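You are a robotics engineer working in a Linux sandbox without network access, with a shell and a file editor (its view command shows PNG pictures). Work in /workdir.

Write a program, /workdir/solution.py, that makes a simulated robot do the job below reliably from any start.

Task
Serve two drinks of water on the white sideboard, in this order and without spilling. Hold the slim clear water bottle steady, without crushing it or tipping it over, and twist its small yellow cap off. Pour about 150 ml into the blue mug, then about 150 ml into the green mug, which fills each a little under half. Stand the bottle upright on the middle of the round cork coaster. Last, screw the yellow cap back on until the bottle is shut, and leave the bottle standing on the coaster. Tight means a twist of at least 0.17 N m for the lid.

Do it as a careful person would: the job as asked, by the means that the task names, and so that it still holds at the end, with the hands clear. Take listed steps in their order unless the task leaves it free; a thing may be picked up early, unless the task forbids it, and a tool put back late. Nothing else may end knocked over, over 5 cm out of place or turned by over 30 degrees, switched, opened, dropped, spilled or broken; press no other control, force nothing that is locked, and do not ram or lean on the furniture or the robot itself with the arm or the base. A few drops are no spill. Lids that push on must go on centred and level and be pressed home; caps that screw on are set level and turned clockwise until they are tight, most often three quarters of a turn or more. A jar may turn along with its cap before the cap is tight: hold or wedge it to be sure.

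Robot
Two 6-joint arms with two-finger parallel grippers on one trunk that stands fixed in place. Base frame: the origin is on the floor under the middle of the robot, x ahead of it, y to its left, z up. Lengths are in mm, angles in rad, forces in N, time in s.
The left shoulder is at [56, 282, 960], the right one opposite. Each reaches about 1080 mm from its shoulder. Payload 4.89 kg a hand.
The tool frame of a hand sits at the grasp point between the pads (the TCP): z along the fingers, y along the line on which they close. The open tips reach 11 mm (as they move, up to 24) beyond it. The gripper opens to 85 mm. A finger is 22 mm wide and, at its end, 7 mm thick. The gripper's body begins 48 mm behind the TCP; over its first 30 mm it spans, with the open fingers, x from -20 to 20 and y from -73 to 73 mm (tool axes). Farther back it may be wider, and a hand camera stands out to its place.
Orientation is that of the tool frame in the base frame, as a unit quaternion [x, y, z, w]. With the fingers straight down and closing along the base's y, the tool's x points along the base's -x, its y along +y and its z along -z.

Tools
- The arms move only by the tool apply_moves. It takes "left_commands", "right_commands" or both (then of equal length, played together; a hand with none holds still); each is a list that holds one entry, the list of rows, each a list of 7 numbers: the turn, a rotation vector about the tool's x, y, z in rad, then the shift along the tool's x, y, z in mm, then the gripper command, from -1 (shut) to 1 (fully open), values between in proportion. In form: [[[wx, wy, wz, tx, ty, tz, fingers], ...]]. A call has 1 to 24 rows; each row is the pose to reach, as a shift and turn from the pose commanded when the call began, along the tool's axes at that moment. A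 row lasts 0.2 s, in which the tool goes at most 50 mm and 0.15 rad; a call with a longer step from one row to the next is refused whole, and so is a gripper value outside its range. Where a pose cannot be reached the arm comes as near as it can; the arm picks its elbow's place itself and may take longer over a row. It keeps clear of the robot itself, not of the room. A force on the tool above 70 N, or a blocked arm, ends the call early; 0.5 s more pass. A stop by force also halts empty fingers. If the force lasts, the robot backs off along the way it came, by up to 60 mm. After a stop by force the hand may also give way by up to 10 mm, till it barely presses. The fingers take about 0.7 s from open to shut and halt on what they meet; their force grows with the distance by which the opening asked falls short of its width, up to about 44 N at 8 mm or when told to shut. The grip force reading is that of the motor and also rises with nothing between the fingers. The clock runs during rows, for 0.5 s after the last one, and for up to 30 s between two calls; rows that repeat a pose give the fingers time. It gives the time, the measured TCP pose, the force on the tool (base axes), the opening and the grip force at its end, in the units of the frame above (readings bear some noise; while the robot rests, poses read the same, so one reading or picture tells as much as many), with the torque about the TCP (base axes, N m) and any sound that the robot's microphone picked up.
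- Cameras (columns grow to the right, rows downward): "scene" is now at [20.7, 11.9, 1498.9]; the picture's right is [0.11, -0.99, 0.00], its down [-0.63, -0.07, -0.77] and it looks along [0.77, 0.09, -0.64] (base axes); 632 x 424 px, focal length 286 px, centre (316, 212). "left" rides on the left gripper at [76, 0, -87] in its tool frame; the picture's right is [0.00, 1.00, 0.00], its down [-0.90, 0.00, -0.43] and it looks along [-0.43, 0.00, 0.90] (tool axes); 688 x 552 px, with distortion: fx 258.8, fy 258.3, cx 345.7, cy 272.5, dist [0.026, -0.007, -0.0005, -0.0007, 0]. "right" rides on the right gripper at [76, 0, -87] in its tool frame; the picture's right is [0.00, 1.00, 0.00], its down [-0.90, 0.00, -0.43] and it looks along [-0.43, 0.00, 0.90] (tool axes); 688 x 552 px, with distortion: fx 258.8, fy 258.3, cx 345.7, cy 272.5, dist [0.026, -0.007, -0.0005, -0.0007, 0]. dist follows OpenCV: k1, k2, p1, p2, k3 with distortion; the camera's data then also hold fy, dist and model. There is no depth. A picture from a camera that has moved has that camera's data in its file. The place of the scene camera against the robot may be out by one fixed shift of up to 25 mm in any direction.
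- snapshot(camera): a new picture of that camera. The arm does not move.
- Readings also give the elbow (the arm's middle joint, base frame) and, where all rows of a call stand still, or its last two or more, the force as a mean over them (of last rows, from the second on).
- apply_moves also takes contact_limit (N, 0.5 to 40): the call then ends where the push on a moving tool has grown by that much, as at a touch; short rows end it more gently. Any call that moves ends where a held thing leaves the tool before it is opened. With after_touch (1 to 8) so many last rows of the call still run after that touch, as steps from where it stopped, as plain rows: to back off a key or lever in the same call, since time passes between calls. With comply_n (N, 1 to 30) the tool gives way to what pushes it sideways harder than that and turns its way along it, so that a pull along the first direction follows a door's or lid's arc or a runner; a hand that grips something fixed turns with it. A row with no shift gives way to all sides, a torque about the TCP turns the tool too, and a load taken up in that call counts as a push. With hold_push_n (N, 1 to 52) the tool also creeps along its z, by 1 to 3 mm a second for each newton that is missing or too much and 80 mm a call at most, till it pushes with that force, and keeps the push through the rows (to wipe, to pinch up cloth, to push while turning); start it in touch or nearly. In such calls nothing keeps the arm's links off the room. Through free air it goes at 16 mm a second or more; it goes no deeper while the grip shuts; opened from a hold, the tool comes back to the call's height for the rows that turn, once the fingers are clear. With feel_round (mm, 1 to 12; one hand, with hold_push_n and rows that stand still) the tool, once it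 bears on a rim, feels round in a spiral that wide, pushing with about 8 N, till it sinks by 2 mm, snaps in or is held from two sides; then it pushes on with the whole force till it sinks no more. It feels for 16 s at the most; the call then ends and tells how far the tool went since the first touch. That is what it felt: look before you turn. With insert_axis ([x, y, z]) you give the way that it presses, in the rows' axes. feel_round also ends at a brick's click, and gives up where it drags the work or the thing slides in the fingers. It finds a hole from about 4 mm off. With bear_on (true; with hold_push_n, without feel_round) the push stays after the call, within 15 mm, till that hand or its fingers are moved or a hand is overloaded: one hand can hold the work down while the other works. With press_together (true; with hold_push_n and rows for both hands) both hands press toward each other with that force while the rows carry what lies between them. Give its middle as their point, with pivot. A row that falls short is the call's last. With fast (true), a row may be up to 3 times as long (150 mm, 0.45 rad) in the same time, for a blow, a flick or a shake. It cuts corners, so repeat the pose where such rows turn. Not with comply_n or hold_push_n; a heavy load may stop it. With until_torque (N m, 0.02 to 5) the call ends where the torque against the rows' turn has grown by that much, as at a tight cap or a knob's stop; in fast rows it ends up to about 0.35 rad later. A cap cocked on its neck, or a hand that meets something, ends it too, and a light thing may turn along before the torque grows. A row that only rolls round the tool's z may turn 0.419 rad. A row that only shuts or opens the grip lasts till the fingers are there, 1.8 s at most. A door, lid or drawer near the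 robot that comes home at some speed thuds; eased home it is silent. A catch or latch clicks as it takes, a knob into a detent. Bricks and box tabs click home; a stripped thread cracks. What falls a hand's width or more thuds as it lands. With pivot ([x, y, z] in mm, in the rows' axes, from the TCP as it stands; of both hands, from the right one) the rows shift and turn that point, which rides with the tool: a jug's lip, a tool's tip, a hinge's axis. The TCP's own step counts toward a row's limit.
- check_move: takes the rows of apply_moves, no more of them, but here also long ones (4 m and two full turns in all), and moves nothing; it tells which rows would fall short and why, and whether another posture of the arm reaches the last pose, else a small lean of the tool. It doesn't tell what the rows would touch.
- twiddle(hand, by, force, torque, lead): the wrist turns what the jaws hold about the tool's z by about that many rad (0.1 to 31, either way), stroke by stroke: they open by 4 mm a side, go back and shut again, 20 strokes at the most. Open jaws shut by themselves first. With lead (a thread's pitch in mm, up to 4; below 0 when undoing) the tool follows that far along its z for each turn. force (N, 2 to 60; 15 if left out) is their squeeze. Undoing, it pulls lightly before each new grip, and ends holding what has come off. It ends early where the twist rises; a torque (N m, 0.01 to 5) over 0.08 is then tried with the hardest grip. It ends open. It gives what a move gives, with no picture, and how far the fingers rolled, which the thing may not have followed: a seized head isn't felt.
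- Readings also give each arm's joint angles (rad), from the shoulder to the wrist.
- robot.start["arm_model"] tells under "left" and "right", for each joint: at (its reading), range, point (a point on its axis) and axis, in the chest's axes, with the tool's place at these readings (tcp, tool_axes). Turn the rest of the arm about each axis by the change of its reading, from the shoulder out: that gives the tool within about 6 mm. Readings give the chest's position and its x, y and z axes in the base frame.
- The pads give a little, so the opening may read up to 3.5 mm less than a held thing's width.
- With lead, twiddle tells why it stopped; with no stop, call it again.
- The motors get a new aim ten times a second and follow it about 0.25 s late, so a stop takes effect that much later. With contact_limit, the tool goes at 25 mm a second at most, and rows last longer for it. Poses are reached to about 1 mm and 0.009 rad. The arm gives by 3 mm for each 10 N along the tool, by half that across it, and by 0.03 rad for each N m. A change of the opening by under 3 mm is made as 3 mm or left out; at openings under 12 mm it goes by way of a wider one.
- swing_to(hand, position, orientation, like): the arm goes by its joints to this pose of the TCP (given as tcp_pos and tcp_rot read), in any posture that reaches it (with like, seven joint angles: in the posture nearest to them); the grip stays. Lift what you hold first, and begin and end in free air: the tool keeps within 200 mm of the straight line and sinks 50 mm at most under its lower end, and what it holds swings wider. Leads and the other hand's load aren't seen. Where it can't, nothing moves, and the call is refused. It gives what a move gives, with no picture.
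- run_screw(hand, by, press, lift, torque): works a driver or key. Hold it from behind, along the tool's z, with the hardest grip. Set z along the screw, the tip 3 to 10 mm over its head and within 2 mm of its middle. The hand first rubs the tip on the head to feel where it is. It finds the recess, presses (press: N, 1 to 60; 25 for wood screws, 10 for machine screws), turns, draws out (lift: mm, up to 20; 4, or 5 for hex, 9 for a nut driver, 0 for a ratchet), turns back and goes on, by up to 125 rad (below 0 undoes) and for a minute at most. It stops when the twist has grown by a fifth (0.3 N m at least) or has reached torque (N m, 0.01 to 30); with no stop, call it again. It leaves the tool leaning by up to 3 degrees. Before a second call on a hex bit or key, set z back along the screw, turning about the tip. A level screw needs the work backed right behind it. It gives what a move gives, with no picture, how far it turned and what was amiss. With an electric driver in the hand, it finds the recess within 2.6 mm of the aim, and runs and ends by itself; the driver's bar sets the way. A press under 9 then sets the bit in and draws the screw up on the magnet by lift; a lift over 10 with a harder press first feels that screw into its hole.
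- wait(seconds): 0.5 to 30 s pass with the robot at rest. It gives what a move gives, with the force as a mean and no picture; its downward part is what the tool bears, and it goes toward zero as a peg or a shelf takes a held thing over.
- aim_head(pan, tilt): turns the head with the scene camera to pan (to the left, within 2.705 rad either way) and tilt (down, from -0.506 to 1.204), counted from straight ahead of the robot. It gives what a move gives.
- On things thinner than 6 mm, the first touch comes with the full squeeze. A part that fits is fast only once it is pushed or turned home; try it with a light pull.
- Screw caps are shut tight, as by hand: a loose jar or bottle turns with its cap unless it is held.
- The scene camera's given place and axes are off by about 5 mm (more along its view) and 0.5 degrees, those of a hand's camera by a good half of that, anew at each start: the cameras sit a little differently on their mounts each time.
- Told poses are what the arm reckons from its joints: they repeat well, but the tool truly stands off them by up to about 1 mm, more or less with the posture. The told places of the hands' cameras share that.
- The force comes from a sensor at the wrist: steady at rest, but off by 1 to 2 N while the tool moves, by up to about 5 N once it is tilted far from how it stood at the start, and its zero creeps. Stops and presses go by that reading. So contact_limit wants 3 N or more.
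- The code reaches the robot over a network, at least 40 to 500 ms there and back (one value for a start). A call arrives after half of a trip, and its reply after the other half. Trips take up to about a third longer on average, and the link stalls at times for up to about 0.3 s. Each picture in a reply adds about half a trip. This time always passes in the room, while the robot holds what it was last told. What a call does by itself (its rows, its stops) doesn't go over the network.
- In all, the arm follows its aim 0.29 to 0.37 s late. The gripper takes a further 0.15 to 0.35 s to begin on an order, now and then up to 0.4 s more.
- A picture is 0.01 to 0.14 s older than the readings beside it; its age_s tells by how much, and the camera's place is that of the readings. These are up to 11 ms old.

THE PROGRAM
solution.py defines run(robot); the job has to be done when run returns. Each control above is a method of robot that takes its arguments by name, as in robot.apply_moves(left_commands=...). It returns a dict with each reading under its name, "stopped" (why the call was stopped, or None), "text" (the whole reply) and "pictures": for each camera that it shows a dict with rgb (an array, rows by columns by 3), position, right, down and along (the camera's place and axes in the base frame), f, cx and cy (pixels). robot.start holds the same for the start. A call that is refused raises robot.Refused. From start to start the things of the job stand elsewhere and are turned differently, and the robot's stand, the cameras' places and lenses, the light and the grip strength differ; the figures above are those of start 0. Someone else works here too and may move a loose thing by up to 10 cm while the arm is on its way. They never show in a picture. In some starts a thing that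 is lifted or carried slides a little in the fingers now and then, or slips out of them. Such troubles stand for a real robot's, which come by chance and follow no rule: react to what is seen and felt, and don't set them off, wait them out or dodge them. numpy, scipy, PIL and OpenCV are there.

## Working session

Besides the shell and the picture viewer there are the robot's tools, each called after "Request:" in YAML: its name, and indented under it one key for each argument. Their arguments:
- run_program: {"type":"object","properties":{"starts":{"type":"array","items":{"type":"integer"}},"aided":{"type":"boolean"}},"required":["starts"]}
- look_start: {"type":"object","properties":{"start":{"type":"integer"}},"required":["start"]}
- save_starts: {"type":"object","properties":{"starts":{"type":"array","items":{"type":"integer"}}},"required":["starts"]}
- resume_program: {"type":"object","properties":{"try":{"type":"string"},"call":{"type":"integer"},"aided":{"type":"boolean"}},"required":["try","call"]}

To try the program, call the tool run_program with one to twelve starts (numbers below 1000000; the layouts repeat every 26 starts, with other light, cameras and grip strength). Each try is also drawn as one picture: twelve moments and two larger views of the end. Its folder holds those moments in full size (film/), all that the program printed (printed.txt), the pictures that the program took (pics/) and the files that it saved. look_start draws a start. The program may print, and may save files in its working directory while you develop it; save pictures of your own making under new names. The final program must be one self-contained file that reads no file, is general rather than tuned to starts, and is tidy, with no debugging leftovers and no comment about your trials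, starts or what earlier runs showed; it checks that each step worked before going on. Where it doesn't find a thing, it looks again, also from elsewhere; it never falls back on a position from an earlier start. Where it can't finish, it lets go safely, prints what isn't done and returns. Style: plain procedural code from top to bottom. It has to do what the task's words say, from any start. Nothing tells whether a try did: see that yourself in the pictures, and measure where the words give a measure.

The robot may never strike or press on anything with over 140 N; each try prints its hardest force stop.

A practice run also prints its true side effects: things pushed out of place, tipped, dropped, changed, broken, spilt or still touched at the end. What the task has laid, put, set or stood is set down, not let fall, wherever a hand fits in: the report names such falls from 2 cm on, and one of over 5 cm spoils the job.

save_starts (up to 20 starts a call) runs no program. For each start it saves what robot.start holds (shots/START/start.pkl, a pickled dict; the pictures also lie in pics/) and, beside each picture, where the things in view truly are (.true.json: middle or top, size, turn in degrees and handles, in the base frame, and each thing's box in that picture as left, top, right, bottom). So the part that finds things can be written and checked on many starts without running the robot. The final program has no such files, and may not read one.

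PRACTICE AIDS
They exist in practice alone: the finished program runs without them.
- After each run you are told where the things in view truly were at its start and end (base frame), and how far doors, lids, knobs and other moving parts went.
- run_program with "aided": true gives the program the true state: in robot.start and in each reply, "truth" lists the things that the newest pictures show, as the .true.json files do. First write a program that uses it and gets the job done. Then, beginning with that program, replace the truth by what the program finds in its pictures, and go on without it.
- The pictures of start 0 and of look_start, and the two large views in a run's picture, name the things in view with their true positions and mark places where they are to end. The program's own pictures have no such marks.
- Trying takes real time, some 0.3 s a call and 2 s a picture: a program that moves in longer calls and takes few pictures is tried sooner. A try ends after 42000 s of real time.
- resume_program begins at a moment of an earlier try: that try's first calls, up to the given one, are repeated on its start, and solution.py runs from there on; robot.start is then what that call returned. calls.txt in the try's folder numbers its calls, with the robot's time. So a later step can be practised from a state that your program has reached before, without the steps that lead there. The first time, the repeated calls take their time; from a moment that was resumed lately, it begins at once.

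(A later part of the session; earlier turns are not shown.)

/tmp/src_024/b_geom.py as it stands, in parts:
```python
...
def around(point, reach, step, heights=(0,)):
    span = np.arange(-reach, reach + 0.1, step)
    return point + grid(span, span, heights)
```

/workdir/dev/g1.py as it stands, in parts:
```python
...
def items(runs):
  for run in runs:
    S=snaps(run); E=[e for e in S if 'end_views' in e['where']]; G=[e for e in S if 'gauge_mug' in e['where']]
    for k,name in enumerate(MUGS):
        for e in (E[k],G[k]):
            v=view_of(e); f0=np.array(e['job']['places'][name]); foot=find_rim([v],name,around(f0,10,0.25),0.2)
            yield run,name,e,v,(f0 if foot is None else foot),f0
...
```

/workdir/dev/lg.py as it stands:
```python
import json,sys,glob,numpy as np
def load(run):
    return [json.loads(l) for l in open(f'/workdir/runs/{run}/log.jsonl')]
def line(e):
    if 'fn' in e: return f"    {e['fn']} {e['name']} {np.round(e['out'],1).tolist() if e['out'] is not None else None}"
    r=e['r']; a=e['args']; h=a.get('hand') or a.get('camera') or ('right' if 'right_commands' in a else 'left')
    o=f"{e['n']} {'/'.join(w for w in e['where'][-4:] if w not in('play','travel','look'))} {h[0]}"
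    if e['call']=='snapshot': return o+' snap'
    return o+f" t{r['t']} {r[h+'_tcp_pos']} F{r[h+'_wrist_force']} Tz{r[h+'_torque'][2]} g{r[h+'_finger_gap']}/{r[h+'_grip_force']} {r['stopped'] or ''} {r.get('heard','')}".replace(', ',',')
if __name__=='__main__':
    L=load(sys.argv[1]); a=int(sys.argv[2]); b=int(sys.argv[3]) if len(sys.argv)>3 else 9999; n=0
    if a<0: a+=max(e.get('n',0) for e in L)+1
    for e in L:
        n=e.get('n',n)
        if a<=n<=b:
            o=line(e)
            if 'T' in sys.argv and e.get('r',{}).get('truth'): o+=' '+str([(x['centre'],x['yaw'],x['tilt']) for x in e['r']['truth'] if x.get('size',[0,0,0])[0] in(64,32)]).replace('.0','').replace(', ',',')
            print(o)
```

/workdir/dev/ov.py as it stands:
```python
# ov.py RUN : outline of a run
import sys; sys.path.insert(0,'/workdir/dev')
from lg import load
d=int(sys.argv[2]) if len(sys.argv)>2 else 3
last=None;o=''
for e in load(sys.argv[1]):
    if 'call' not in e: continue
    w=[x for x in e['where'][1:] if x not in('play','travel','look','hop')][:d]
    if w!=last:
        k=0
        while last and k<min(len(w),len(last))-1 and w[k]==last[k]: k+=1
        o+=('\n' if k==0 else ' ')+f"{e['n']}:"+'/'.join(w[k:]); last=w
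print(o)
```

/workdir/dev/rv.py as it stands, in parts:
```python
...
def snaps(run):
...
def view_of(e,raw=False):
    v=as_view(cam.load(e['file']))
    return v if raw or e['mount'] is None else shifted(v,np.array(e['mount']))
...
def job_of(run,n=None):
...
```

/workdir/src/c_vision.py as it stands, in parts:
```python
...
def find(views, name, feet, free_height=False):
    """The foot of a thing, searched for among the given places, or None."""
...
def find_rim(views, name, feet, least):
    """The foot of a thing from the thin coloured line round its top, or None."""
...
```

```bash
cd /workdir && cat src/i_*.py; cat dev/rv.py; cat dev/build.sh; ls dev runs | head -100
```

```text
# ---------------------------------------------------------------- the cap

def views_from_above(job, place, lean, half_turn, turn=0.0):
    """Two close views of a place, from either side, with the right hand's camera."""
    yaws = cap_yaw(place) + turn + np.linspace(-half_turn, half_turn, 13)
    poses = list(zip(*perch(place, yaws, lean)))
    make_way(job, "right", [place])
    job["opening"]["right"] = 50
    hop(job, "right", *poses[0])
    views = [look(job, "right")]
    travel(job, "right", poses)
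    return views + [look(job, "right")]


def sight_neck(job, lean, half_turn):
    """Find the axis of the standing bottle exactly, by its ring or its cap. Gives its foot."""
    foot = job["places"][job["bottle"]]
    views = views_from_above(job, foot + UP * CAP_SEAT, lean, half_turn)
    if job["bottle"] == "open bottle":
        foot = find_rim(views, "open bottle", around(foot, 14, 0.5), 0.5)
    else:
        foot = find(views, "shut bottle", around(foot, 12, 1, np.arange(-4, 5)), True)
    need(foot is not None, "the top of the bottle is not to be seen")
    return foot


def now_call_bottle(job, name):
    job["places"][name] = job["places"].pop(job["bottle"])
    job["bottle"] = name


def holds_cap(job):
    return job["opening"]["right"] < 30 and 27 < reading(job, "right", "finger_gap") < 35


def grip_cap(job, pose, opening=26):
    settle(job, "right", *pose)
    set_fingers(job, "right", 36)
    set_fingers(job, "right", opening)
    need(holds_cap(job), "the fingers missed the cap")


def take_cap_on_bottle(job, yaw, lean, half_turn):
    """Grip the cap where it sits on the standing bottle. Gives the place of its lower edge."""
    seat = sight_neck(job, lean, half_turn) + UP * CAP_SEAT
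    travel(job, "right", [cap_grip(seat + UP * 30, yaw, lean)])
    grip_cap(job, cap_grip(seat, yaw, lean))
    return seat


def let_go_of_cap(job):
    """Open the right hand's fingers and draw it up."""
    set_fingers(job, "right", 50)
    position, axes = tool_pose(job, "right")
    travel(job, "right", [(position + UP * 25, axes)], 0.3)


def lift_cap_off(job):
    position, axes = tool_pose(job, "right")
    poses = [(position + UP * rise, axes) for rise in range(5, 26, 5)]
    if play(job, "right", poses, contact_limit=8):
        gone = job["holder"] and find_in_hand(job, look(job, "left")) is None
        need(gone and not holds_cap(job), "the cap is still on the bottle")
    now_call_bottle(job, "open bottle")
    job["places"]["cap"] = below(job, "right")


def clear_way_to_cap(job, lean):
    """Let go of the bottle if the arm that holds it is in the right hand's way."""
    bottle, cap = job["places"]["open bottle"], job["places"]["cap"]
    if job["holder"] and room_between_arms(job, cap, bottle, lean) < 0:
        rest(job, "right")
        release_bottle(job, "left")
    make_way(job, "right", [cap])


def put_cap_down(job, spot=None):
    """Set the held cap down on the sideboard, turning the hand no more than need be."""
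    need(holds_cap(job), "the cap has slipped from the fingers")
    job["places"]["cap"] = spot = plan_cap_spot(job) if spot is None else spot
    clear_way_to_cap(job, 0.0)
    lean, turn, _ = plan_cap_grip(job, 0.0, hand_turn("right", *tool_pose(job, "right")))
    hop(job, "right", *cap_grip(spot + UP * 16, cap_yaw(spot) + turn, lean), CAP_TRAVEL)
    lower_to_touch(job, "right", 26, 3)
    let_go_of_cap(job)


def hold_for_opening(job):
    """Hold the bottle with the left hand, where its water shows and the right one gets at its cap."""
    take_bottle(job, "left")
    foot = job["places"]["shut bottle"]
    rise = UP * (foot - job["corner"])
    job["corner"] = job["corner"] + rise
    for name in (*MUGS, "coaster"):
        job["places"][name] = job["places"][name] + rise
    job["water"] = water_in_bottle(job)
    away = 0 if job["water"] else 80
    if away or room_over_cap(job, foot + UP * CAP_SEAT) < 20:
        stand_nearby(job, lambda spot: min(room_over_cap(job, spot + UP * CAP_SEAT),
                                           flat_distance(spot, foot) - away))
        grip_afresh(job)
        job["water"] = job["water"] or water_in_bottle(job)
    need(job["water"], "the water in the bottle is not to be seen")


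def open_bottle(job):
    """Twist the cap off the held bottle and put it down."""
    if job["bottle"] == "open bottle":
        look_again(job, "cap")
        if "cap" in job["seen"] and plan_cap_grip(dict(job, holder=None), 0.0, 0.0)[2] >= 0:
            spot = plan_cap_spot(job)
            pick_cap_up(job, 0.0, 0.0)
            put_cap_down(job, spot)
            free_cap_hand(job)
        return
    if job["holder"] is None:
        hold_for_opening(job)
    spot = plan_cap_spot(job)
    take_cap_on_bottle(job, cap_yaw(job["places"]["shut bottle"]), 0.0, 1.5)
    job["now"] = job["robot"].twiddle(hand="right", by=-12, force=25, lead=-3)
    need("come off" in (job["now"]["stopped"] or ""), "the cap didn't come off")
    lift_cap_off(job)
    put_cap_down(job, spot)
    free_cap_hand(job)


def cap_in_fingers(job, foot):
    """Where the held cap, expected at this foot, is seen in the frame of the right hand."""
    position, axes = tool_pose(job, "right")
    seen = find([look(job, "right")], "cap", around(foot, 6, 1))
    need(holds_cap(job) and seen is not None, "the cap doesn't sit straight in the fingers")
    return (seen - position) @ axes


def sight_cap(job, lean, turn):
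    """Look closely at the lying cap. Gives the lean and yaw for a grip, and if it is upturned."""
    clear_way_to_cap(job, lean)
    lean, turn, room = plan_cap_grip(job, lean, turn)
    need(room > -HAND_SLACK, "there is no room for the hand at the cap")
    views = views_from_above(job, job["places"]["cap"], lean, 0.5, turn)
    foot = find(views, "cap", around(job["places"]["cap"], 12, 1, np.arange(-4, 9)), True)
    need(foot is not None, "the cap isn't where the hand comes for it")
    job["places"]["cap"] = foot
    return lean, cap_yaw(foot) + turn, is_upturned(views, foot)


def pick_cap_up(job, lean, turn):
    """Grip the cap where it lies. Gives the lean of the grip, and if the cap is upturned."""
    lean, yaw, upturned = sight_cap(job, lean, turn)
    foot = job["places"]["cap"] - UP * 3 * upturned
    travel(job, "right", [cap_grip(foot + UP * 40, yaw, lean)])
    touched = play(job, "right", [cap_grip(foot + UP * 4, yaw, lean)], contact_limit=8)
    need(not touched, "the hand met something")
    grip_cap(job, cap_grip(foot, yaw, lean))
    return lean, upturned


def turn_cap_over(job):
    """Take the held cap to a roomy spot, stand it on its edge there and lay it on its other face."""
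    cleared = without_cap(job)
    spot = free_spot(cleared, below(job, "right"),
                     lambda foot: plan_cap_turning(cleared, foot)[1] + HAND_SLACK)
    need(spot is not None, "there is no room to turn the cap over")
    put_cap_down(job, spot)
    if job["holder"]:
        rest(job, "right")
        release_bottle(job, "left")
    if not sight_cap(job, 0.0, 0.0)[2]:
        return
    foot = np.r_[job["places"]["cap"][:2], spot[2]]
    yaw, middle = plan_cap_turning(cleared, foot)[0], foot + UP * 7
    sweep = np.linspace(1, -1, 13)
    hop(job, "right", *corner_grip(foot + UP * 45, yaw, np.pi / 4, 1))
    for corner in (1, -1):
        grip_cap(job, corner_grip(middle, yaw, np.pi / 4, corner))
        travel(job, "right",
               [corner_grip(foot + UP * 24, yaw, part * np.pi / 4, corner) for part in sweep], 0.6)
        lower_to_touch(job, "right", 24, 3)
        position, axes = tool_pose(job, "right")
        middle = position + axes @ [7 * corner, 0, 21.4]
        set_fingers(job, "right", 40)
        if corner == 1:
            travel(job, "right",
                   [corner_grip(middle, yaw, -part * np.pi / 4, part) for part in sweep], 0.6)
    let_go_of_cap(job)


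def fetch_cap(job, lean, turn):
    """Grip the cap, open side down and with the given lean. Gives its place in the hand."""
    grip = pick_cap_up(job, lean, turn)
    if grip[1]:
        turn_cap_over(job)
        grip = pick_cap_up(job, lean, turn)
    need(grip == (lean, False), "the cap lay awkwardly")
    return cap_in_fingers(job, job["places"]["cap"])


def press_down(job, poses, force, **options):
    axis = -UP @ tool_pose(job, "right")[1]
    return play(job, "right", poses, hold_push_n=force, insert_axis=axis.tolist(), **options)


def set_cap_on(job, foot, yaw, lean):
    """Fetch the cap and press it lightly over the neck. Gives the place of its lower edge."""
    hold = fetch_cap(job, lean, yaw - cap_yaw(foot))
    edge = foot + UP * (LIP_HEIGHT + 4)
    above, axes = cap_grip(edge, yaw, lean)
    hop(job, "right", *perch(foot + UP * CAP_SEAT, yaw, lean), CAP_TRAVEL)
    slid = cap_in_fingers(job, edge + tool_pose(job, "right")[0] - above) - hold
    need(np.linalg.norm(slid) < 1.8, "the cap has slid in the fingers")
    travel(job, "right", [(above + UP * 12, axes), (above, axes)], 0.6)
    settle(job, "right", above, axes)
    lower_to_touch(job, "right", 18, 3)
    for options in ({}, {"feel_round": 3}):
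        press_down(job, [tool_pose(job, "right")] * 8, 7, **options)
        sunk = (above - tool_pose(job, "right")[0])[2]
        if sunk > 6.8:
            now_call_bottle(job, "shut bottle")
            del job["places"]["cap"]
            job["turned"] = 0.0
            return edge - UP * (sunk - 1)
    raise RuntimeError("the cap doesn't go over the neck")


def turned_poses(job, pivot, angle, step=0.13):
    """Poses that take the right hand by an angle round an upright axis."""
    position, axes = tool_pose(job, "right")
    turns = rotation(np.outer(np.linspace(0, angle, int(abs(angle) / step) + 2)[1:], UP))
    return [(pivot + turn @ (position - pivot), turn @ axes) for turn in turns]


def twist(job, pivot, angle, step, push):
    """Turn the held cap clockwise while pressing it down. Tells how far, and if it came up hard."""
    axes = tool_pose(job, "right")[1]
    wound_up = np.clip(-reading(job, "right", "torque")[2], 0, TIGHT - 0.03)
    stopped = press_down(job, turned_poses(job, pivot, -angle, step), push,
                         until_torque=TIGHT - wound_up)
    need(not stopped or "torque" in stopped, stopped)
    angle = np.linalg.norm(turn_between(axes, tool_pose(job, "right")[1]))
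    job["turned"] += angle
    return angle, bool(stopped)


def screw_cap_down(job, seat, yaw, lean, stroke):
    """Turn the held cap stroke by stroke. Tells whether it came up hard, in a slow twist as well.

    A bottle that the other hand can't reach is kept from turning by pressing it on the coaster.
    """
    push, opening = (4, 26) if job["holder"] else (28, 22)
    top = seat + UP * min(0.5 * job["turned"], 2)
    set_fingers(job, "right", opening)
    for _ in range(int(4 * np.pi / stroke)):
        angle, hard = twist(job, seat, stroke, 0.13, push)
        if hard and job["turned"] < 2.5:
            travel(job, "right", turned_poses(job, seat, angle + 0.2))
            lift_cap_off(job)
            raise RuntimeError("the cap sat askew on the neck")
        if hard and twist(job, seat, 0.2, 0.01, push)[1]:
            return True
        position, axes = tool_pose(job, "right")
        give = ARM_GIVE * max(reading(job, "right", "wrist_force")[2], 0)
        play(job, "right", [(position + UP * give, axes)])
        set_fingers(job, "right", 42)
        travel(job, "right", turned_poses(job, seat, angle))
        grip_cap(job, cap_grip(top - UP * min(0.5 * job["turned"], 2), yaw, lean), opening)
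    return False


def close_bottle(job):
    """Set the cap on and screw it down, with the left hand on the bottle if it can reach it."""
    if job["holder"] == "right":
        release_bottle(job, "right")
    seat = job["places"][job["bottle"]] + UP * CAP_SEAT
    lean, half_stroke = plan_twist(job, seat)
    yaw = cap_yaw(seat) + half_stroke
    if job["bottle"] == "open bottle":
        clear_way_to_cap(job, lean)
        look_again(job, "cap")
        need("cap" in job["seen"], "the cap is not to be seen")
        clear_way_to_cap(job, lean)
        seat = set_cap_on(job, sight_neck(job, lean, half_stroke), yaw, lean)
    else:
        seat = take_cap_on_bottle(job, yaw, lean, half_stroke)
    tight = screw_cap_down(job, seat, yaw, lean, 2 * half_stroke)
    if job["holder"] is None and nearer_hand(job) == "left":
        free_cap_hand(job)
        take_bottle(job, "left")
        seat = take_cap_on_bottle(job, yaw, lean, half_stroke)
        tight = screw_cap_down(job, seat, yaw, lean, 2 * half_stroke)
    need(tight, "the cap doesn't go tight")
import glob,pickle,time,json,sys,os
sys.path.insert(0,'/workdir/dev')
from lg import load,line
import cam
from PIL import Image
exec(''.join(open(f).read() for f in sorted(glob.glob('/workdir/src/*.py'))))
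np.set_printoptions(precision=1,suppress=True,linewidth=200)
def snaps(run):
    S=[e for e in load(run) if e.get('call')=='snapshot']
    fs=[f for f in sorted(glob.glob(f'/workdir/runs/{run}/pics/*.png')) if not os.path.basename(f).startswith('000')]
    last=None; L=load(run)
    for e in L:
        if 'call' in e and e['call']!='snapshot': last=e['r']
        elif 'call' in e: e['now']=last
    S=[e for e in L if e.get('call')=='snapshot']
    fs=fs[-len(S):]
    M=L[[i for i,e in enumerate(L) if 'job' in e][-1]]['job']['mounts']
    for e,f in zip(S,fs): e['file']=f; e['hand']=e['args']['camera']; e['mount']=M[e['hand']]
    return S
def view_of(e,raw=False):
    v=as_view(cam.load(e['file']))
    return v if raw or e['mount'] is None else shifted(v,np.array(e['mount']))
def pose_of(e): return tool_pose(e,e['hand'])
def upright_of(e):
    v=view_of(e); p,A=pose_of(e); R=level_hand(0.)@A.T
    return dict(v,position=R@(v['position']-p),axes=R@v['axes'])
def job_of(run,n=None):
    L=[e for e in load(run) if 'job' in e and (n is None or e['n']<=n)]
    job=dict(L[-1]['job']); job['now']=[e for e in L if e['call']!='snapshot'][-1]['r']
    for k in ("corner", "board axes", "hold"):
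        if k in job: job[k] = np.array(job[k])
    for k in ("places", "handles", "mounts"):
        job[k] = {a: None if b is None else np.array(b) for a, b in job[k].items()}
    return job
cd /workdir; cat src/*.py > solution.py; for o in "$@"; do cat dev/o_$o.py >> solution.py; done; python3 -c "import ast;ast.parse(open('solution.py').read())"; wc -l solution.py
dev:
base.py
build.sh
cache.py
cal.py
cam.py
close.pkl
col.py
data.py
e1.py
e2.py
e3.py
e4.py
e5.py
e6.py
fingers.pkl
fingers.py
g1.py
g2.py
g3.py
g4.py
hold.py
hull.py
l
lg.py
mont.py
mounts
moved.py
mv.py
o_dry.py
o_end.py
o_flip.py
o_log.py
o_res.py
o_undo.py
o_wet.py
ov.py
prof.py
resume.py
rims.pkl
rv.py
show.py
slips.py
sub.py
t2.py
tc.py
top.py
tp.py
tune.py
tv.py
tw.sh
worlds.pkl
x1.py
x10.py
x11.py
x12.py
x2.py
x3.py
x4.py
x5.py
x6.py
x7.py
x8.py
x9.py

runs:
003_start0
004_start0
005_start0
005_start1
005_start2
005_start3
006_start0
007_start0
008_start0
008_start1
008_start10
008_start11
008_start2
008_start3
008_start4
008_start5
008_start6
008_start7
008_start8
008_start9
009_start12
009_start13
009_start14
009_start15
009_start16
009_start17
009_start18
009_start19
009_start20
009_start21
009_start22
009_start23
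010_start24
010_start25
```

```bash
cd /workdir && ls runs | tail -40 | tr '\n' ' '; cat dev/show.py; cat dev/lg.py | head -40; cat dev/o_log.py; python3 dev/ov.py 027_start199 2>&1 | tail -60
```

```text
017_start111 017_start112 017_start113 017_start79 017_start90 018_start79 019_start103 019_start109 019_start111 019_start113 019_start58 019_start69 019_start79 019_start90 020_start103 020_start111 020_start39 020_start48 021_start109 021_start111 021_start130 021_start90 022_start90 023_start111 024_start133 024_start140 024_start156 024_start157 025_start188 025_start194 025_start195 025_start207 026_start194 026_start199 026_start202 026_start207 027_start194 027_start199 027_start202 027_start207 # show.py cols scale RUN:n[:x0,y0,x1,y1] ...  -> /tmp/m.png
exec(open('/workdir/dev/rv.py').read())
cols,size=int(sys.argv[1]),int(sys.argv[2]); T=[]; C={}
for a in sys.argv[3:]:
    p=a.split(':'); run=p[0] or run
    if run not in C: C[run]={e['n']:e for e in snaps(run)}
    im=Image.open(C[run][int(p[1])]['file']).convert('RGB')
    if len(p)>2: im=im.crop([int(x) for x in p[2].split(',')])
    im=np.array(im.resize((size,int(size*im.height/im.width)),Image.BICUBIC)).astype(float); im=np.clip(im*220/np.percentile(im,97),0,255).astype('uint8')
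    cv2.putText(im,run[-3:]+':'+p[1],(4,16),0,.5,(255,0,0),1); T.append(im)
h=max(t.shape[0] for t in T); T=[np.pad(t,((0,h-t.shape[0]),(0,0),(0,0))) for t in T]; T+=[0*T[0]]*(-len(T)%cols)
Image.fromarray(np.vstack([np.hstack(T[i:i+cols]) for i in range(0,len(T),cols)])).save('/tmp/m.png')
import json,sys,glob,numpy as np
def load(run):
    return [json.loads(l) for l in open(f'/workdir/runs/{run}/log.jsonl')]
def line(e):
    if 'fn' in e: return f"    {e['fn']} {e['name']} {np.round(e['out'],1).tolist() if e['out'] is not None else None}"
    r=e['r']; a=e['args']; h=a.get('hand') or a.get('camera') or ('right' if 'right_commands' in a else 'left')
    o=f"{e['n']} {'/'.join(w for w in e['where'][-4:] if w not in('play','travel','look'))} {h[0]}"
    if e['call']=='snapshot': return o+' snap'
    return o+f" t{r['t']} {r[h+'_tcp_pos']} F{r[h+'_wrist_force']} Tz{r[h+'_torque'][2]} g{r[h+'_finger_gap']}/{r[h+'_grip_force']} {r['stopped'] or ''} {r.get('heard','')}".replace(', ',',')
if __name__=='__main__':
    L=load(sys.argv[1]); a=int(sys.argv[2]); b=int(sys.argv[3]) if len(sys.argv)>3 else 9999; n=0
    if a<0: a+=max(e.get('n',0) for e in L)+1
    for e in L:
        n=e.get('n',n)
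        if a<=n<=b:
            o=line(e)
            if 'T' in sys.argv and e.get('r',{}).get('truth'): o+=' '+str([(x['centre'],x['yaw'],x['tilt']) for x in e['r']['truth'] if x.get('size',[0,0,0])[0] in(64,32)]).replace('.0','').replace(', ',',')
            print(o)


# ======== development overlay: log
import json as _json, sys as _sys, traceback as _tb, time as _time
_LOG = []
_JOB = {}
def _where(skip=2):
    f = _sys._getframe(skip); out = []
    while f and f.f_code.co_name != "run":
        out.append(f.f_code.co_name); f = f.f_back
    return [n for n in out[::-1] if n[0] not in "<_" and n != "attempt"]
def _plain(o):
    return np.round(o, 4).tolist() if isinstance(o, (np.ndarray, np.generic)) else str(o)
def _log(**kw):
    _LOG.append(_json.dumps(kw, default=_plain))
class _Robot:
    def __init__(self, robot):
        self.r, self.start, self.Refused, self.n = robot, robot.start, robot.Refused, 0
    def __getattr__(self, name):
        def _f(**kw):
            self.n += 1
            r = getattr(self.r, name)(**kw)
            args = {k: (v[0] if "tip_out" in _where() else [len(v[0]), v[0][-1]]) if k.endswith("commands") else v for k, v in kw.items()}
            _log(n=self.n, call=name, where=_where(), args=args, r={k: v for k, v in r.items() if k not in ("pictures",)},
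                 job={k: v for k, v in _JOB.get("j", {}).items() if k not in ("robot", "now")})
            return r
        return _f
def _spy(name):
    inner = globals()[name]
    def _g(*a, **k):
        out = inner(*a, **k)
        _log(fn=name, where=_where(), name=[x for x in a if isinstance(x, str)], out=out)
        return out
    globals()[name] = _g
for _n in ("find", "load_on", "plan_pour", "plan_twist", "free_spot", "water_in_bottle", "water_in_mug"):
    if _n in globals(): _spy(_n)
_new_job, _run = new_job, run
def new_job(robot):
    _JOB["j"] = _new_job(robot); return _JOB["j"]
def run(robot):
    try:
        _run(_Robot(robot))
    except Exception as e:
        print("FAIL", repr(e)[:300], [f.name for f in _tb.extract_tb(e.__traceback__)][2:])
    open("log.jsonl", "w").write("\n".join(_LOG))
_attempt = attempt
def attempt(job, step, *a):
    def _s(job, *a):
        try: step(job, *a)
        except Exception as e:
            print("at", job["robot"].n, [f.name for f in _tb.extract_tb(e.__traceback__)][1:-1][-3:], end=" "); raise
    return _attempt(job, _s, *a)
STEPS = [(s[0], globals()[s[1].__name__], *s[2:]) for s in STEPS]

1:survey
9:open_bottle/hold_for_opening/take_bottle 29:water_in_bottle 30:stand_nearby 36:grip_afresh 49:take_cap_on_bottle/sight_neck 54:take_cap_on_bottle 55:take_cap_on_bottle/grip_cap
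58:open_bottle
59:open_bottle/lift_cap_off 60:put_cap_down 61:put_cap_down/lower_to_touch 62:let_go_of_cap 64:free_cap_hand/rest
66:pour/aim_at_mug/look_again 68:hold_firmly 69:carry 72:look_again 74:aim_at_mug 75:aim_at_mug/measure_hold 76:tip_out/tilt_bottle 78:tilt_bottle 79:aim_at_mug/look_again 81:hold_firmly 82:carry 85:look_again 87:aim_at_mug 88:aim_at_mug/measure_hold 89:tip_out/tilt_bottle 91:tilt_bottle
92:stand_on_coaster/hold_firmly/measure_hold 93:look_again 95:carry_over/carry 97:look_again 99:hold_firmly/measure_hold 100:look_again 102:carry_over/carry 103:look_again 105:set_bottle_down/measure_hold 106:settle 108:lower_to_touch 109:grip_afresh/set_fingers 111:centre_on_bottle 115:grip_bottle
122:close_bottle/look_again 124:pick_cap_up/sight_cap 128:pick_cap_up 130:pick_cap_up/grip_cap 133:turn_cap_over/put_cap_down 137:rest 138:release_bottle 142:sight_cap 146:turn_cap_over 147:turn_cap_over/grip_cap 150:turn_cap_over 151:turn_cap_over/lower_to_touch 152:set_fingers 153:turn_cap_over 154:turn_cap_over/grip_cap 157:turn_cap_over 158:turn_cap_over/lower_to_touch 159:set_fingers 160:let_go_of_cap 162:free_cap_hand/rest 163:close_bottle/look_again 165:sight_neck 170:set_cap_on
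225:free_cap_hand/put_cap_down/clear_way_to_cap 226:put_cap_down 227:put_cap_down/lower_to_touch 228:let_go_of_cap 230:rest
231:close_bottle/close_bottle/clear_way_to_cap 232:look_again 234:sight_neck 239:set_cap_on
251:free_cap_hand/put_cap_down/clear_way_to_cap 252:put_cap_down 253:put_cap_down/lower_to_touch 254:let_go_of_cap 256:rest
257:close_bottle/close_bottle/look_again 259:sight_neck 264:set_cap_on
281:free_cap_hand/put_cap_down 282:put_cap_down/lower_to_touch 283:let_go_of_cap 285:rest
286:close_bottle/close_bottle/clear_way_to_cap 287:look_again 289:sight_neck 294:set_cap_on
311:free_cap_hand/put_cap_down 312:put_cap_down/lower_to_touch 313:let_go_of_cap 315:rest
316:close_bottle/close_bottle/clear_way_to_cap 317:look_again 319:sight_neck 324:set_cap_on
334:free_cap_hand/put_cap_down/clear_way_to_cap 335:put_cap_down 336:put_cap_down/lower_to_touch 337:let_go_of_cap 339:rest
340:close_bottle/close_bottle/look_again 342:sight_neck 347:set_cap_on
364:free_cap_hand/put_cap_down 365:put_cap_down/lower_to_touch 366:let_go_of_cap 368:rest
369:close_bottle/close_bottle/clear_way_to_cap 370:look_again 372:sight_neck 377:set_cap_on
390:free_cap_hand/put_cap_down/clear_way_to_cap 391:put_cap_down 392:put_cap_down/lower_to_touch 393:let_go_of_cap 395:rest
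396:close_bottle/close_bottle/look_again 398:sight_neck 403:set_cap_on 423:screw_cap_down
428:free_cap_hand/let_go_of_cap/set_fingers 429:let_go_of_cap 430:rest
431:close_bottle/close_bottle/take_cap_on_bottle 441:screw_cap_down
446:free_cap_hand/let_go_of_cap/set_fingers 447:let_go_of_cap 448:rest
449:close_bottle/close_bottle/take_cap_on_bottle 457:screw_cap_down
462:free_cap_hand/let_go_of_cap/set_fingers 463:let_go_of_cap 464:rest
```

```bash
cd /workdir && dev/l 027_start199 165 170 | cut -c1-210; echo; dev/l 027_start199 204 224 | cut -c1-250; echo; dev/l 027_start199 398 430 | cut -c1-230; ls runs/027_start199; cat runs/027_start199/printed.txt | head -30
```

```text
165 rest/hop l t335.6 [580.1,321.2,1231.0] F[-0.5,-2.0,-0.9] Tz0.13 g85.0/0.0  
166 views_from_above/hop r t338.9 [852.4,-7.8,1103.5] F[-0.9,0.4,-1.0] Tz-0.01 g50.3/0.0  
167 close_bottle/sight_neck/views_from_above r snap
168 sight_neck/views_from_above r t342.2 [860.1,-23.6,1103.8] F[-0.5,-0.3,-0.3] Tz-0.01 g50.3/0.1  
169 close_bottle/sight_neck/views_from_above r snap
170 views_from_above/hop r t346.5 [740.5,-142.6,895.4] F[0.3,-0.4,-0.2] Tz0.03 g50.3/0.0  

204 fetch_cap/turn_cap_over/set_fingers r t427.2 [755.4,-124.9,838.3] F[-1.5,0.0,-0.8] Tz0.13 g40.6/0.1  
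205 turn_cap_over/let_go_of_cap/set_fingers r t429.1 [755.4,-124.9,838.3] F[-1.4,0.0,-0.6] Tz0.12 g50.3/0.0  
206 turn_cap_over/let_go_of_cap r t430.7 [755.2,-124.8,863.4] F[-0.8,0.2,-1.1] Tz0.07 g50.3/0.0  
207 views_from_above/hop r t436.3 [740.0,-143.5,1107.6] F[-0.8,0.5,-0.7] Tz-0.04 g50.3/0.0  
208 views_from_above/hop r t438.4 [739.6,-142.1,898.8] F[-0.5,0.6,0.1] Tz-0.03 g50.3/0.1  
209 pick_cap_up/sight_cap/views_from_above r snap
210 sight_cap/views_from_above r t441.4 [752.3,-152.0,898.7] F[-0.4,0.0,-0.9] Tz-0.01 g50.3/0.0  
211 pick_cap_up/sight_cap/views_from_above r snap
    find ['cap'] [754.2, -135.6, 811.1]
212 fetch_cap/pick_cap_up r t444.0 [749.5,-143.1,878.4] F[-0.1,-0.1,-0.5] Tz0.01 g50.3/0.0  
213 set_cap_on/fetch_cap/pick_cap_up r t446.3 [749.3,-142.0,841.8] F[-0.5,-0.8,0.1] Tz0.04 g50.3/0.1  
214 grip_cap/settle r t447.7 [749.3,-142.9,838.2] F[0.3,-0.4,0.1] Tz0.06 g50.3/0.0  
215 pick_cap_up/grip_cap/set_fingers r t449.5 [749.4,-142.9,838.1] F[0.0,-0.2,0.5] Tz0.03 g36.3/0.1  
216 pick_cap_up/grip_cap/set_fingers r t451.4 [749.4,-142.9,838.1] F[0.0,-0.2,0.4] Tz0.03 g31.2/17.5  
217 set_cap_on/fetch_cap/cap_in_fingers r snap
    find ['cap'] [754.7, -135.0, 811.1]
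218 set_cap_on/hop r t455.1 [859.7,-24.3,1103.1] F[-0.3,-0.8,0.0] Tz0.04 g31.2/17.4  
219 close_bottle/set_cap_on/cap_in_fingers r snap
    find ['cap'] [863.9, -16.4, 1076.1]
220 close_bottle/set_cap_on r t457.1 [862.2,-18.6,1061.2] F[-0.1,-0.1,0.0] Tz0.01 g31.2/17.6  
221 set_cap_on/settle r t458.5 [862.2,-18.2,1060.1] F[-0.8,-0.3,-0.4] Tz-0.01 g31.2/17.6  
222 close_bottle/set_cap_on/lower_to_touch r t461.0 [862.4,-18.4,1057.0] F[-0.5,0.5,0.3] Tz-0.01 g31.2/17.3 STOP 9  force 
223 close_bottle/set_cap_on/press_down r t463.5 [862.3,-18.5,1056.7] F[-0.2,0.7,7.1] Tz-0.01 g31.2/17.2  
224 close_bottle/set_cap_on/press_down r t480.5 [862.5,-20.4,1056.8] F[-0.7,0.3,7.0] Tz0.0 g31.2/17.4  
    plan_twist [] [0.4, 0.6]
    free_spot [] [742.2, -166.0, 811.0]

398 rest/hop l t848.0 [579.9,320.4,1230.8] F[-0.4,-1.4,0.0] Tz0.1 g85.0/0.1  
399 views_from_above/hop r t851.2 [853.3,-8.5,1103.2] F[-1.5,0.5,-0.6] Tz-0.03 g50.3/0.1  
400 close_bottle/sight_neck/views_from_above r snap
401 sight_neck/views_from_above r t854.5 [860.3,-23.9,1104.2] F[-0.2,0.3,-1.3] Tz-0.01 g50.3/0.1  
402 close_bottle/sight_neck/views_from_above r snap
403 views_from_above/hop r t858.8 [728.2,-177.0,894.5] F[-0.8,0.2,-0.8] Tz-0.02 g50.3/0.0  
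404 pick_cap_up/sight_cap/views_from_above r snap
405 sight_cap/views_from_above r t862.0 [741.2,-185.5,894.1] F[-0.5,-0.3,-1.3] Tz-0.01 g50.3/0.1  
406 pick_cap_up/sight_cap/views_from_above r snap
    find ['cap'] [743.8, -169.8, 811.2]
407 fetch_cap/pick_cap_up r t864.5 [739.1,-177.2,878.9] F[-0.3,-0.2,-0.9] Tz0.0 g50.3/0.1  
408 set_cap_on/fetch_cap/pick_cap_up r t866.8 [739.2,-176.3,841.7] F[-0.3,0.5,-0.3] Tz-0.03 g50.3/0.0  
409 grip_cap/settle r t868.2 [738.3,-176.6,839.1] F[-0.9,0.3,-0.6] Tz-0.04 g50.3/0.0  
410 grip_cap/settle r t869.6 [739.3,-177.2,837.5] F[-0.9,-0.1,-0.2] Tz-0.02 g50.3/0.1  
411 grip_cap/settle r t871.1 [738.3,-176.3,838.6] F[-0.1,-0.2,-1.2] Tz0.01 g50.3/0.0  
412 grip_cap/settle r t872.5 [739.6,-177.3,838.6] F[-0.4,-0.2,-0.8] Tz-0.03 g50.3/0.0  
413 pick_cap_up/grip_cap/set_fingers r t874.3 [739.7,-177.3,838.5] F[-0.3,-0.1,-0.9] Tz-0.03 g36.3/0.0  
414 pick_cap_up/grip_cap/set_fingers r t876.0 [739.7,-177.3,838.6] F[-0.2,-0.1,-1.1] Tz-0.03 g31.2/17.5  
415 set_cap_on/fetch_cap/cap_in_fingers r snap
    find ['cap'] [745.0, -170.2, 811.2]
416 set_cap_on/hop r t879.7 [858.1,-25.9,1103.2] F[-0.6,0.8,-1.2] Tz-0.04 g31.2/17.6  
417 close_bottle/set_cap_on/cap_in_fingers r snap
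    find ['cap'] [862.2, -18.8, 1076.2]
418 close_bottle/set_cap_on r t881.7 [861.9,-21.3,1060.5] F[-0.2,0.2,-0.9] Tz-0.02 g31.2/17.3  
419 set_cap_on/settle r t883.1 [862.4,-20.3,1060.9] F[0.0,0.4,-1.1] Tz0.0 g31.2/17.4  
420 close_bottle/set_cap_on/lower_to_touch r t885.5 [862.1,-20.4,1057.5] F[-0.4,0.1,-0.5] Tz-0.01 g31.2/16.5 STOP 9  force 
421 close_bottle/set_cap_on/press_down r t888.0 [862.3,-20.1,1057.3] F[-0.9,0.2,7.1] Tz-0.02 g31.2/17.5  
422 close_bottle/set_cap_on/press_down r t905.0 [863.1,-23.1,1051.3] F[-0.4,0.4,-4.5] Tz-0.03 g31.2/17.3  
423 close_bottle/screw_cap_down/set_fingers r t906.4 [863.3,-23.3,1052.5] F[-0.5,-0.2,-1.2] Tz0.0 g31.2/28.9  
424 screw_cap_down/twist/press_down r t909.2 [855.2,-14.7,1050.1] F[2.5,-1.4,27.6] Tz0.04 g31.2/29.1  
425 close_bottle/close_bottle/screw_cap_down r t910.3 [856.1,-14.6,1049.9] F[1.4,-0.6,16.0] Tz-0.02 g31.2/29.2  
426 close_bottle/screw_cap_down/set_fingers r t912.5 [856.1,-14.8,1050.1] F[0.1,-0.1,-0.9] Tz-0.01 g42.5/0.1  
427 close_bottle/screw_cap_down r t915.6 [863.3,-22.5,1038.7] F[-0.7,0.0,-1.1] Tz-0.03 g42.5/0.2  
428 free_cap_hand/let_go_of_cap/set_fingers r t917.5 [863.5,-22.6,1038.7] F[-0.4,0.0,-1.1] Tz-0.02 g50.3/0.0  
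429 free_cap_hand/let_go_of_cap r t919.1 [863.2,-22.5,1063.8] F[-0.2,-0.6,-1.3] Tz0.0 g50.3/0.1  
430 rest/hop r t922.5 [580.8,-272.2,1229.6] F[-0.6,0.2,-0.2] Tz-0.04 g85.0/0.1  
    plan_twist [] [0.4, 0.6]
calls.txt
film
film.png
log.jsonl
pics
printed.txt
solution.py
The blue mug holds about 150 ml.
The green mug holds about 150 ml.
upturned True 173
upturned True 190
upturned False 211
at 224 ['close_bottle', 'close_bottle'] Trouble: the cap doesn't go over the neck
upturned False 242
at 250 ['set_cap_on', 'fetch_cap', 'cap_in_fingers'] Trouble: the cap doesn't sit straight in the fingers
upturned False 267
at 280 ['close_bottle', 'close_bottle'] Trouble: the cap doesn't go over the neck
upturned False 297
at 310 ['close_bottle', 'close_bottle'] Trouble: the cap doesn't go over the neck
upturned False 327
at 333 ['set_cap_on', 'fetch_cap', 'cap_in_fingers'] Trouble: the cap doesn't sit straight in the fingers
upturned False 350
at 363 ['close_bottle', 'close_bottle'] Trouble: the cap doesn't go over the neck
upturned False 380
at 389 ['set_cap_on', 'fetch_cap', 'cap_in_fingers'] Trouble: the cap doesn't sit straight in the fingers
upturned False 406
at 427 ['close_bottle', 'screw_cap_down', 'travel'] Trouble: the right hand fell short
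at 445 ['close_bottle', 'screw_cap_down', 'travel'] Trouble: the right hand fell short
at 461 ['close_bottle', 'screw_cap_down', 'travel'] Trouble: the right hand fell short
Not done: screw the cap on, leave the bottle on the coaster
```

```bash
cd /workdir && cat > /tmp/a.py <<'E'
exec(open('/workdir/dev/rv.py').read())
run='027_start199'
S={e['n']:e for e in snaps(run)}
N=[n for n,e in S.items() if 'sight_neck' in e['where'] and 'close_bottle' in e['where']]
print(N)
for a,b in zip(N[::2],N[1::2]):
    job=job_of(run,a); name=job['bottle']; foot=job['places'][name]
    V=[view_of(S[a]),view_of(S[b])]
    if name=='open bottle':
        print(a,foot,'both',find_rim(V,name,around(foot,14,.5),.5),[find_rim([v],name,around(foot,14,.5),.2) for v in V],'free',find_rim(V,name,around(foot,10,.5,np.arange(-5,5.1,1)),.5))
    else:
        print(a,foot,'shut',find(V,name,around(foot,12,1,np.arange(-4,5)),True),[find([v],name,around(foot,12,1)) for v in V])
print(job['places'],job['corner'],job['mounts'])
E
python3 /tmp/a.py | head -30; python3 dev/show.py 3 420 027_start199:167:244,200,444,400 :169:244,200,444,400 :219:194,200,494,500 :400:244,200,444,400 :402:244,200,444,400 :417:194,200,494,500
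```

```text
[167, 169, 236, 238, 261, 263, 291, 293, 321, 323, 344, 346, 374, 376, 400, 402, 432, 434, 450, 452]
167 [867.9  -9.5 816.7] both [866.5 -10.7 816.7] [array([865.9, -10.1, 816.7]), array([867. , -11. , 816.7])] free [866.9 -10.4 815.7]
236 [867.9  -9.5 816.7] both [866.3 -11.3 816.7] [array([865.9, -10.9, 816.7]), array([866.5, -11.9, 816.7])] free [866.6 -11.1 815.9]
261 [867.9  -9.5 816.7] both [866.  -11.2 816.7] [array([865.4, -10.5, 816.7]), array([866.5, -11.8, 816.7])] free [866.5 -10.9 815.6]
291 [867.9  -9.5 816.7] both [866.1 -11.8 816.7] [array([865.8, -11.4, 816.7]), array([866.5, -12.4, 816.7])] free [866.5 -11.6 815.9]
321 [867.9  -9.5 816.7] both [865.9 -12.2 816.7] [array([865.4, -11.6, 816.7]), array([866.3, -12.9, 816.7])] free [866.4 -12.  815.6]
344 [867.9  -9.5 816.7] both [865.9 -12.3 816.7] [array([865.4, -11.9, 816.7]), array([866.4, -12.8, 816.7])] free [866.3 -12.1 815.9]
374 [867.9  -9.5 816.7] both [866.1 -12.7 816.7] [array([865.4, -12.5, 816.7]), array([866.5, -13.4, 816.7])] free [866.5 -12.6 815.7]
400 [867.9  -9.5 816.7] both [866.3 -13.1 816.7] [array([865.6, -12.5, 816.7]), array([866.6, -13.5, 816.7])] free [866.7 -12.8 815.5]
432 [867.9  -9.5 816.7] shut [865.8 -16.4 819.2] [array([865.5, -16.2, 816.7]), array([865.9, -16.5, 816.7])]
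450 [867.9  -9.5 816.7] shut [866.  -16.4 818.3] [array([865.8, -16.2, 816.7]), array([866. , -16.6, 816.7])]
{'blue mug': array([819.9, 305.1, 811. ]), 'green mug': array([801.4, 153.4, 811. ]), 'coaster': array([868.1, -11.6, 811. ]), 'shut bottle': array([867.9,  -9.5, 816.7])} [583.2 465.6 811. ] {'left': array([-1.3, -1.5, -8.3,  0.1, -0.3,  0.1]), 'right': array([ 0. ,  0.5, -2.1, -0. ,  0.4, -0.2])}
```

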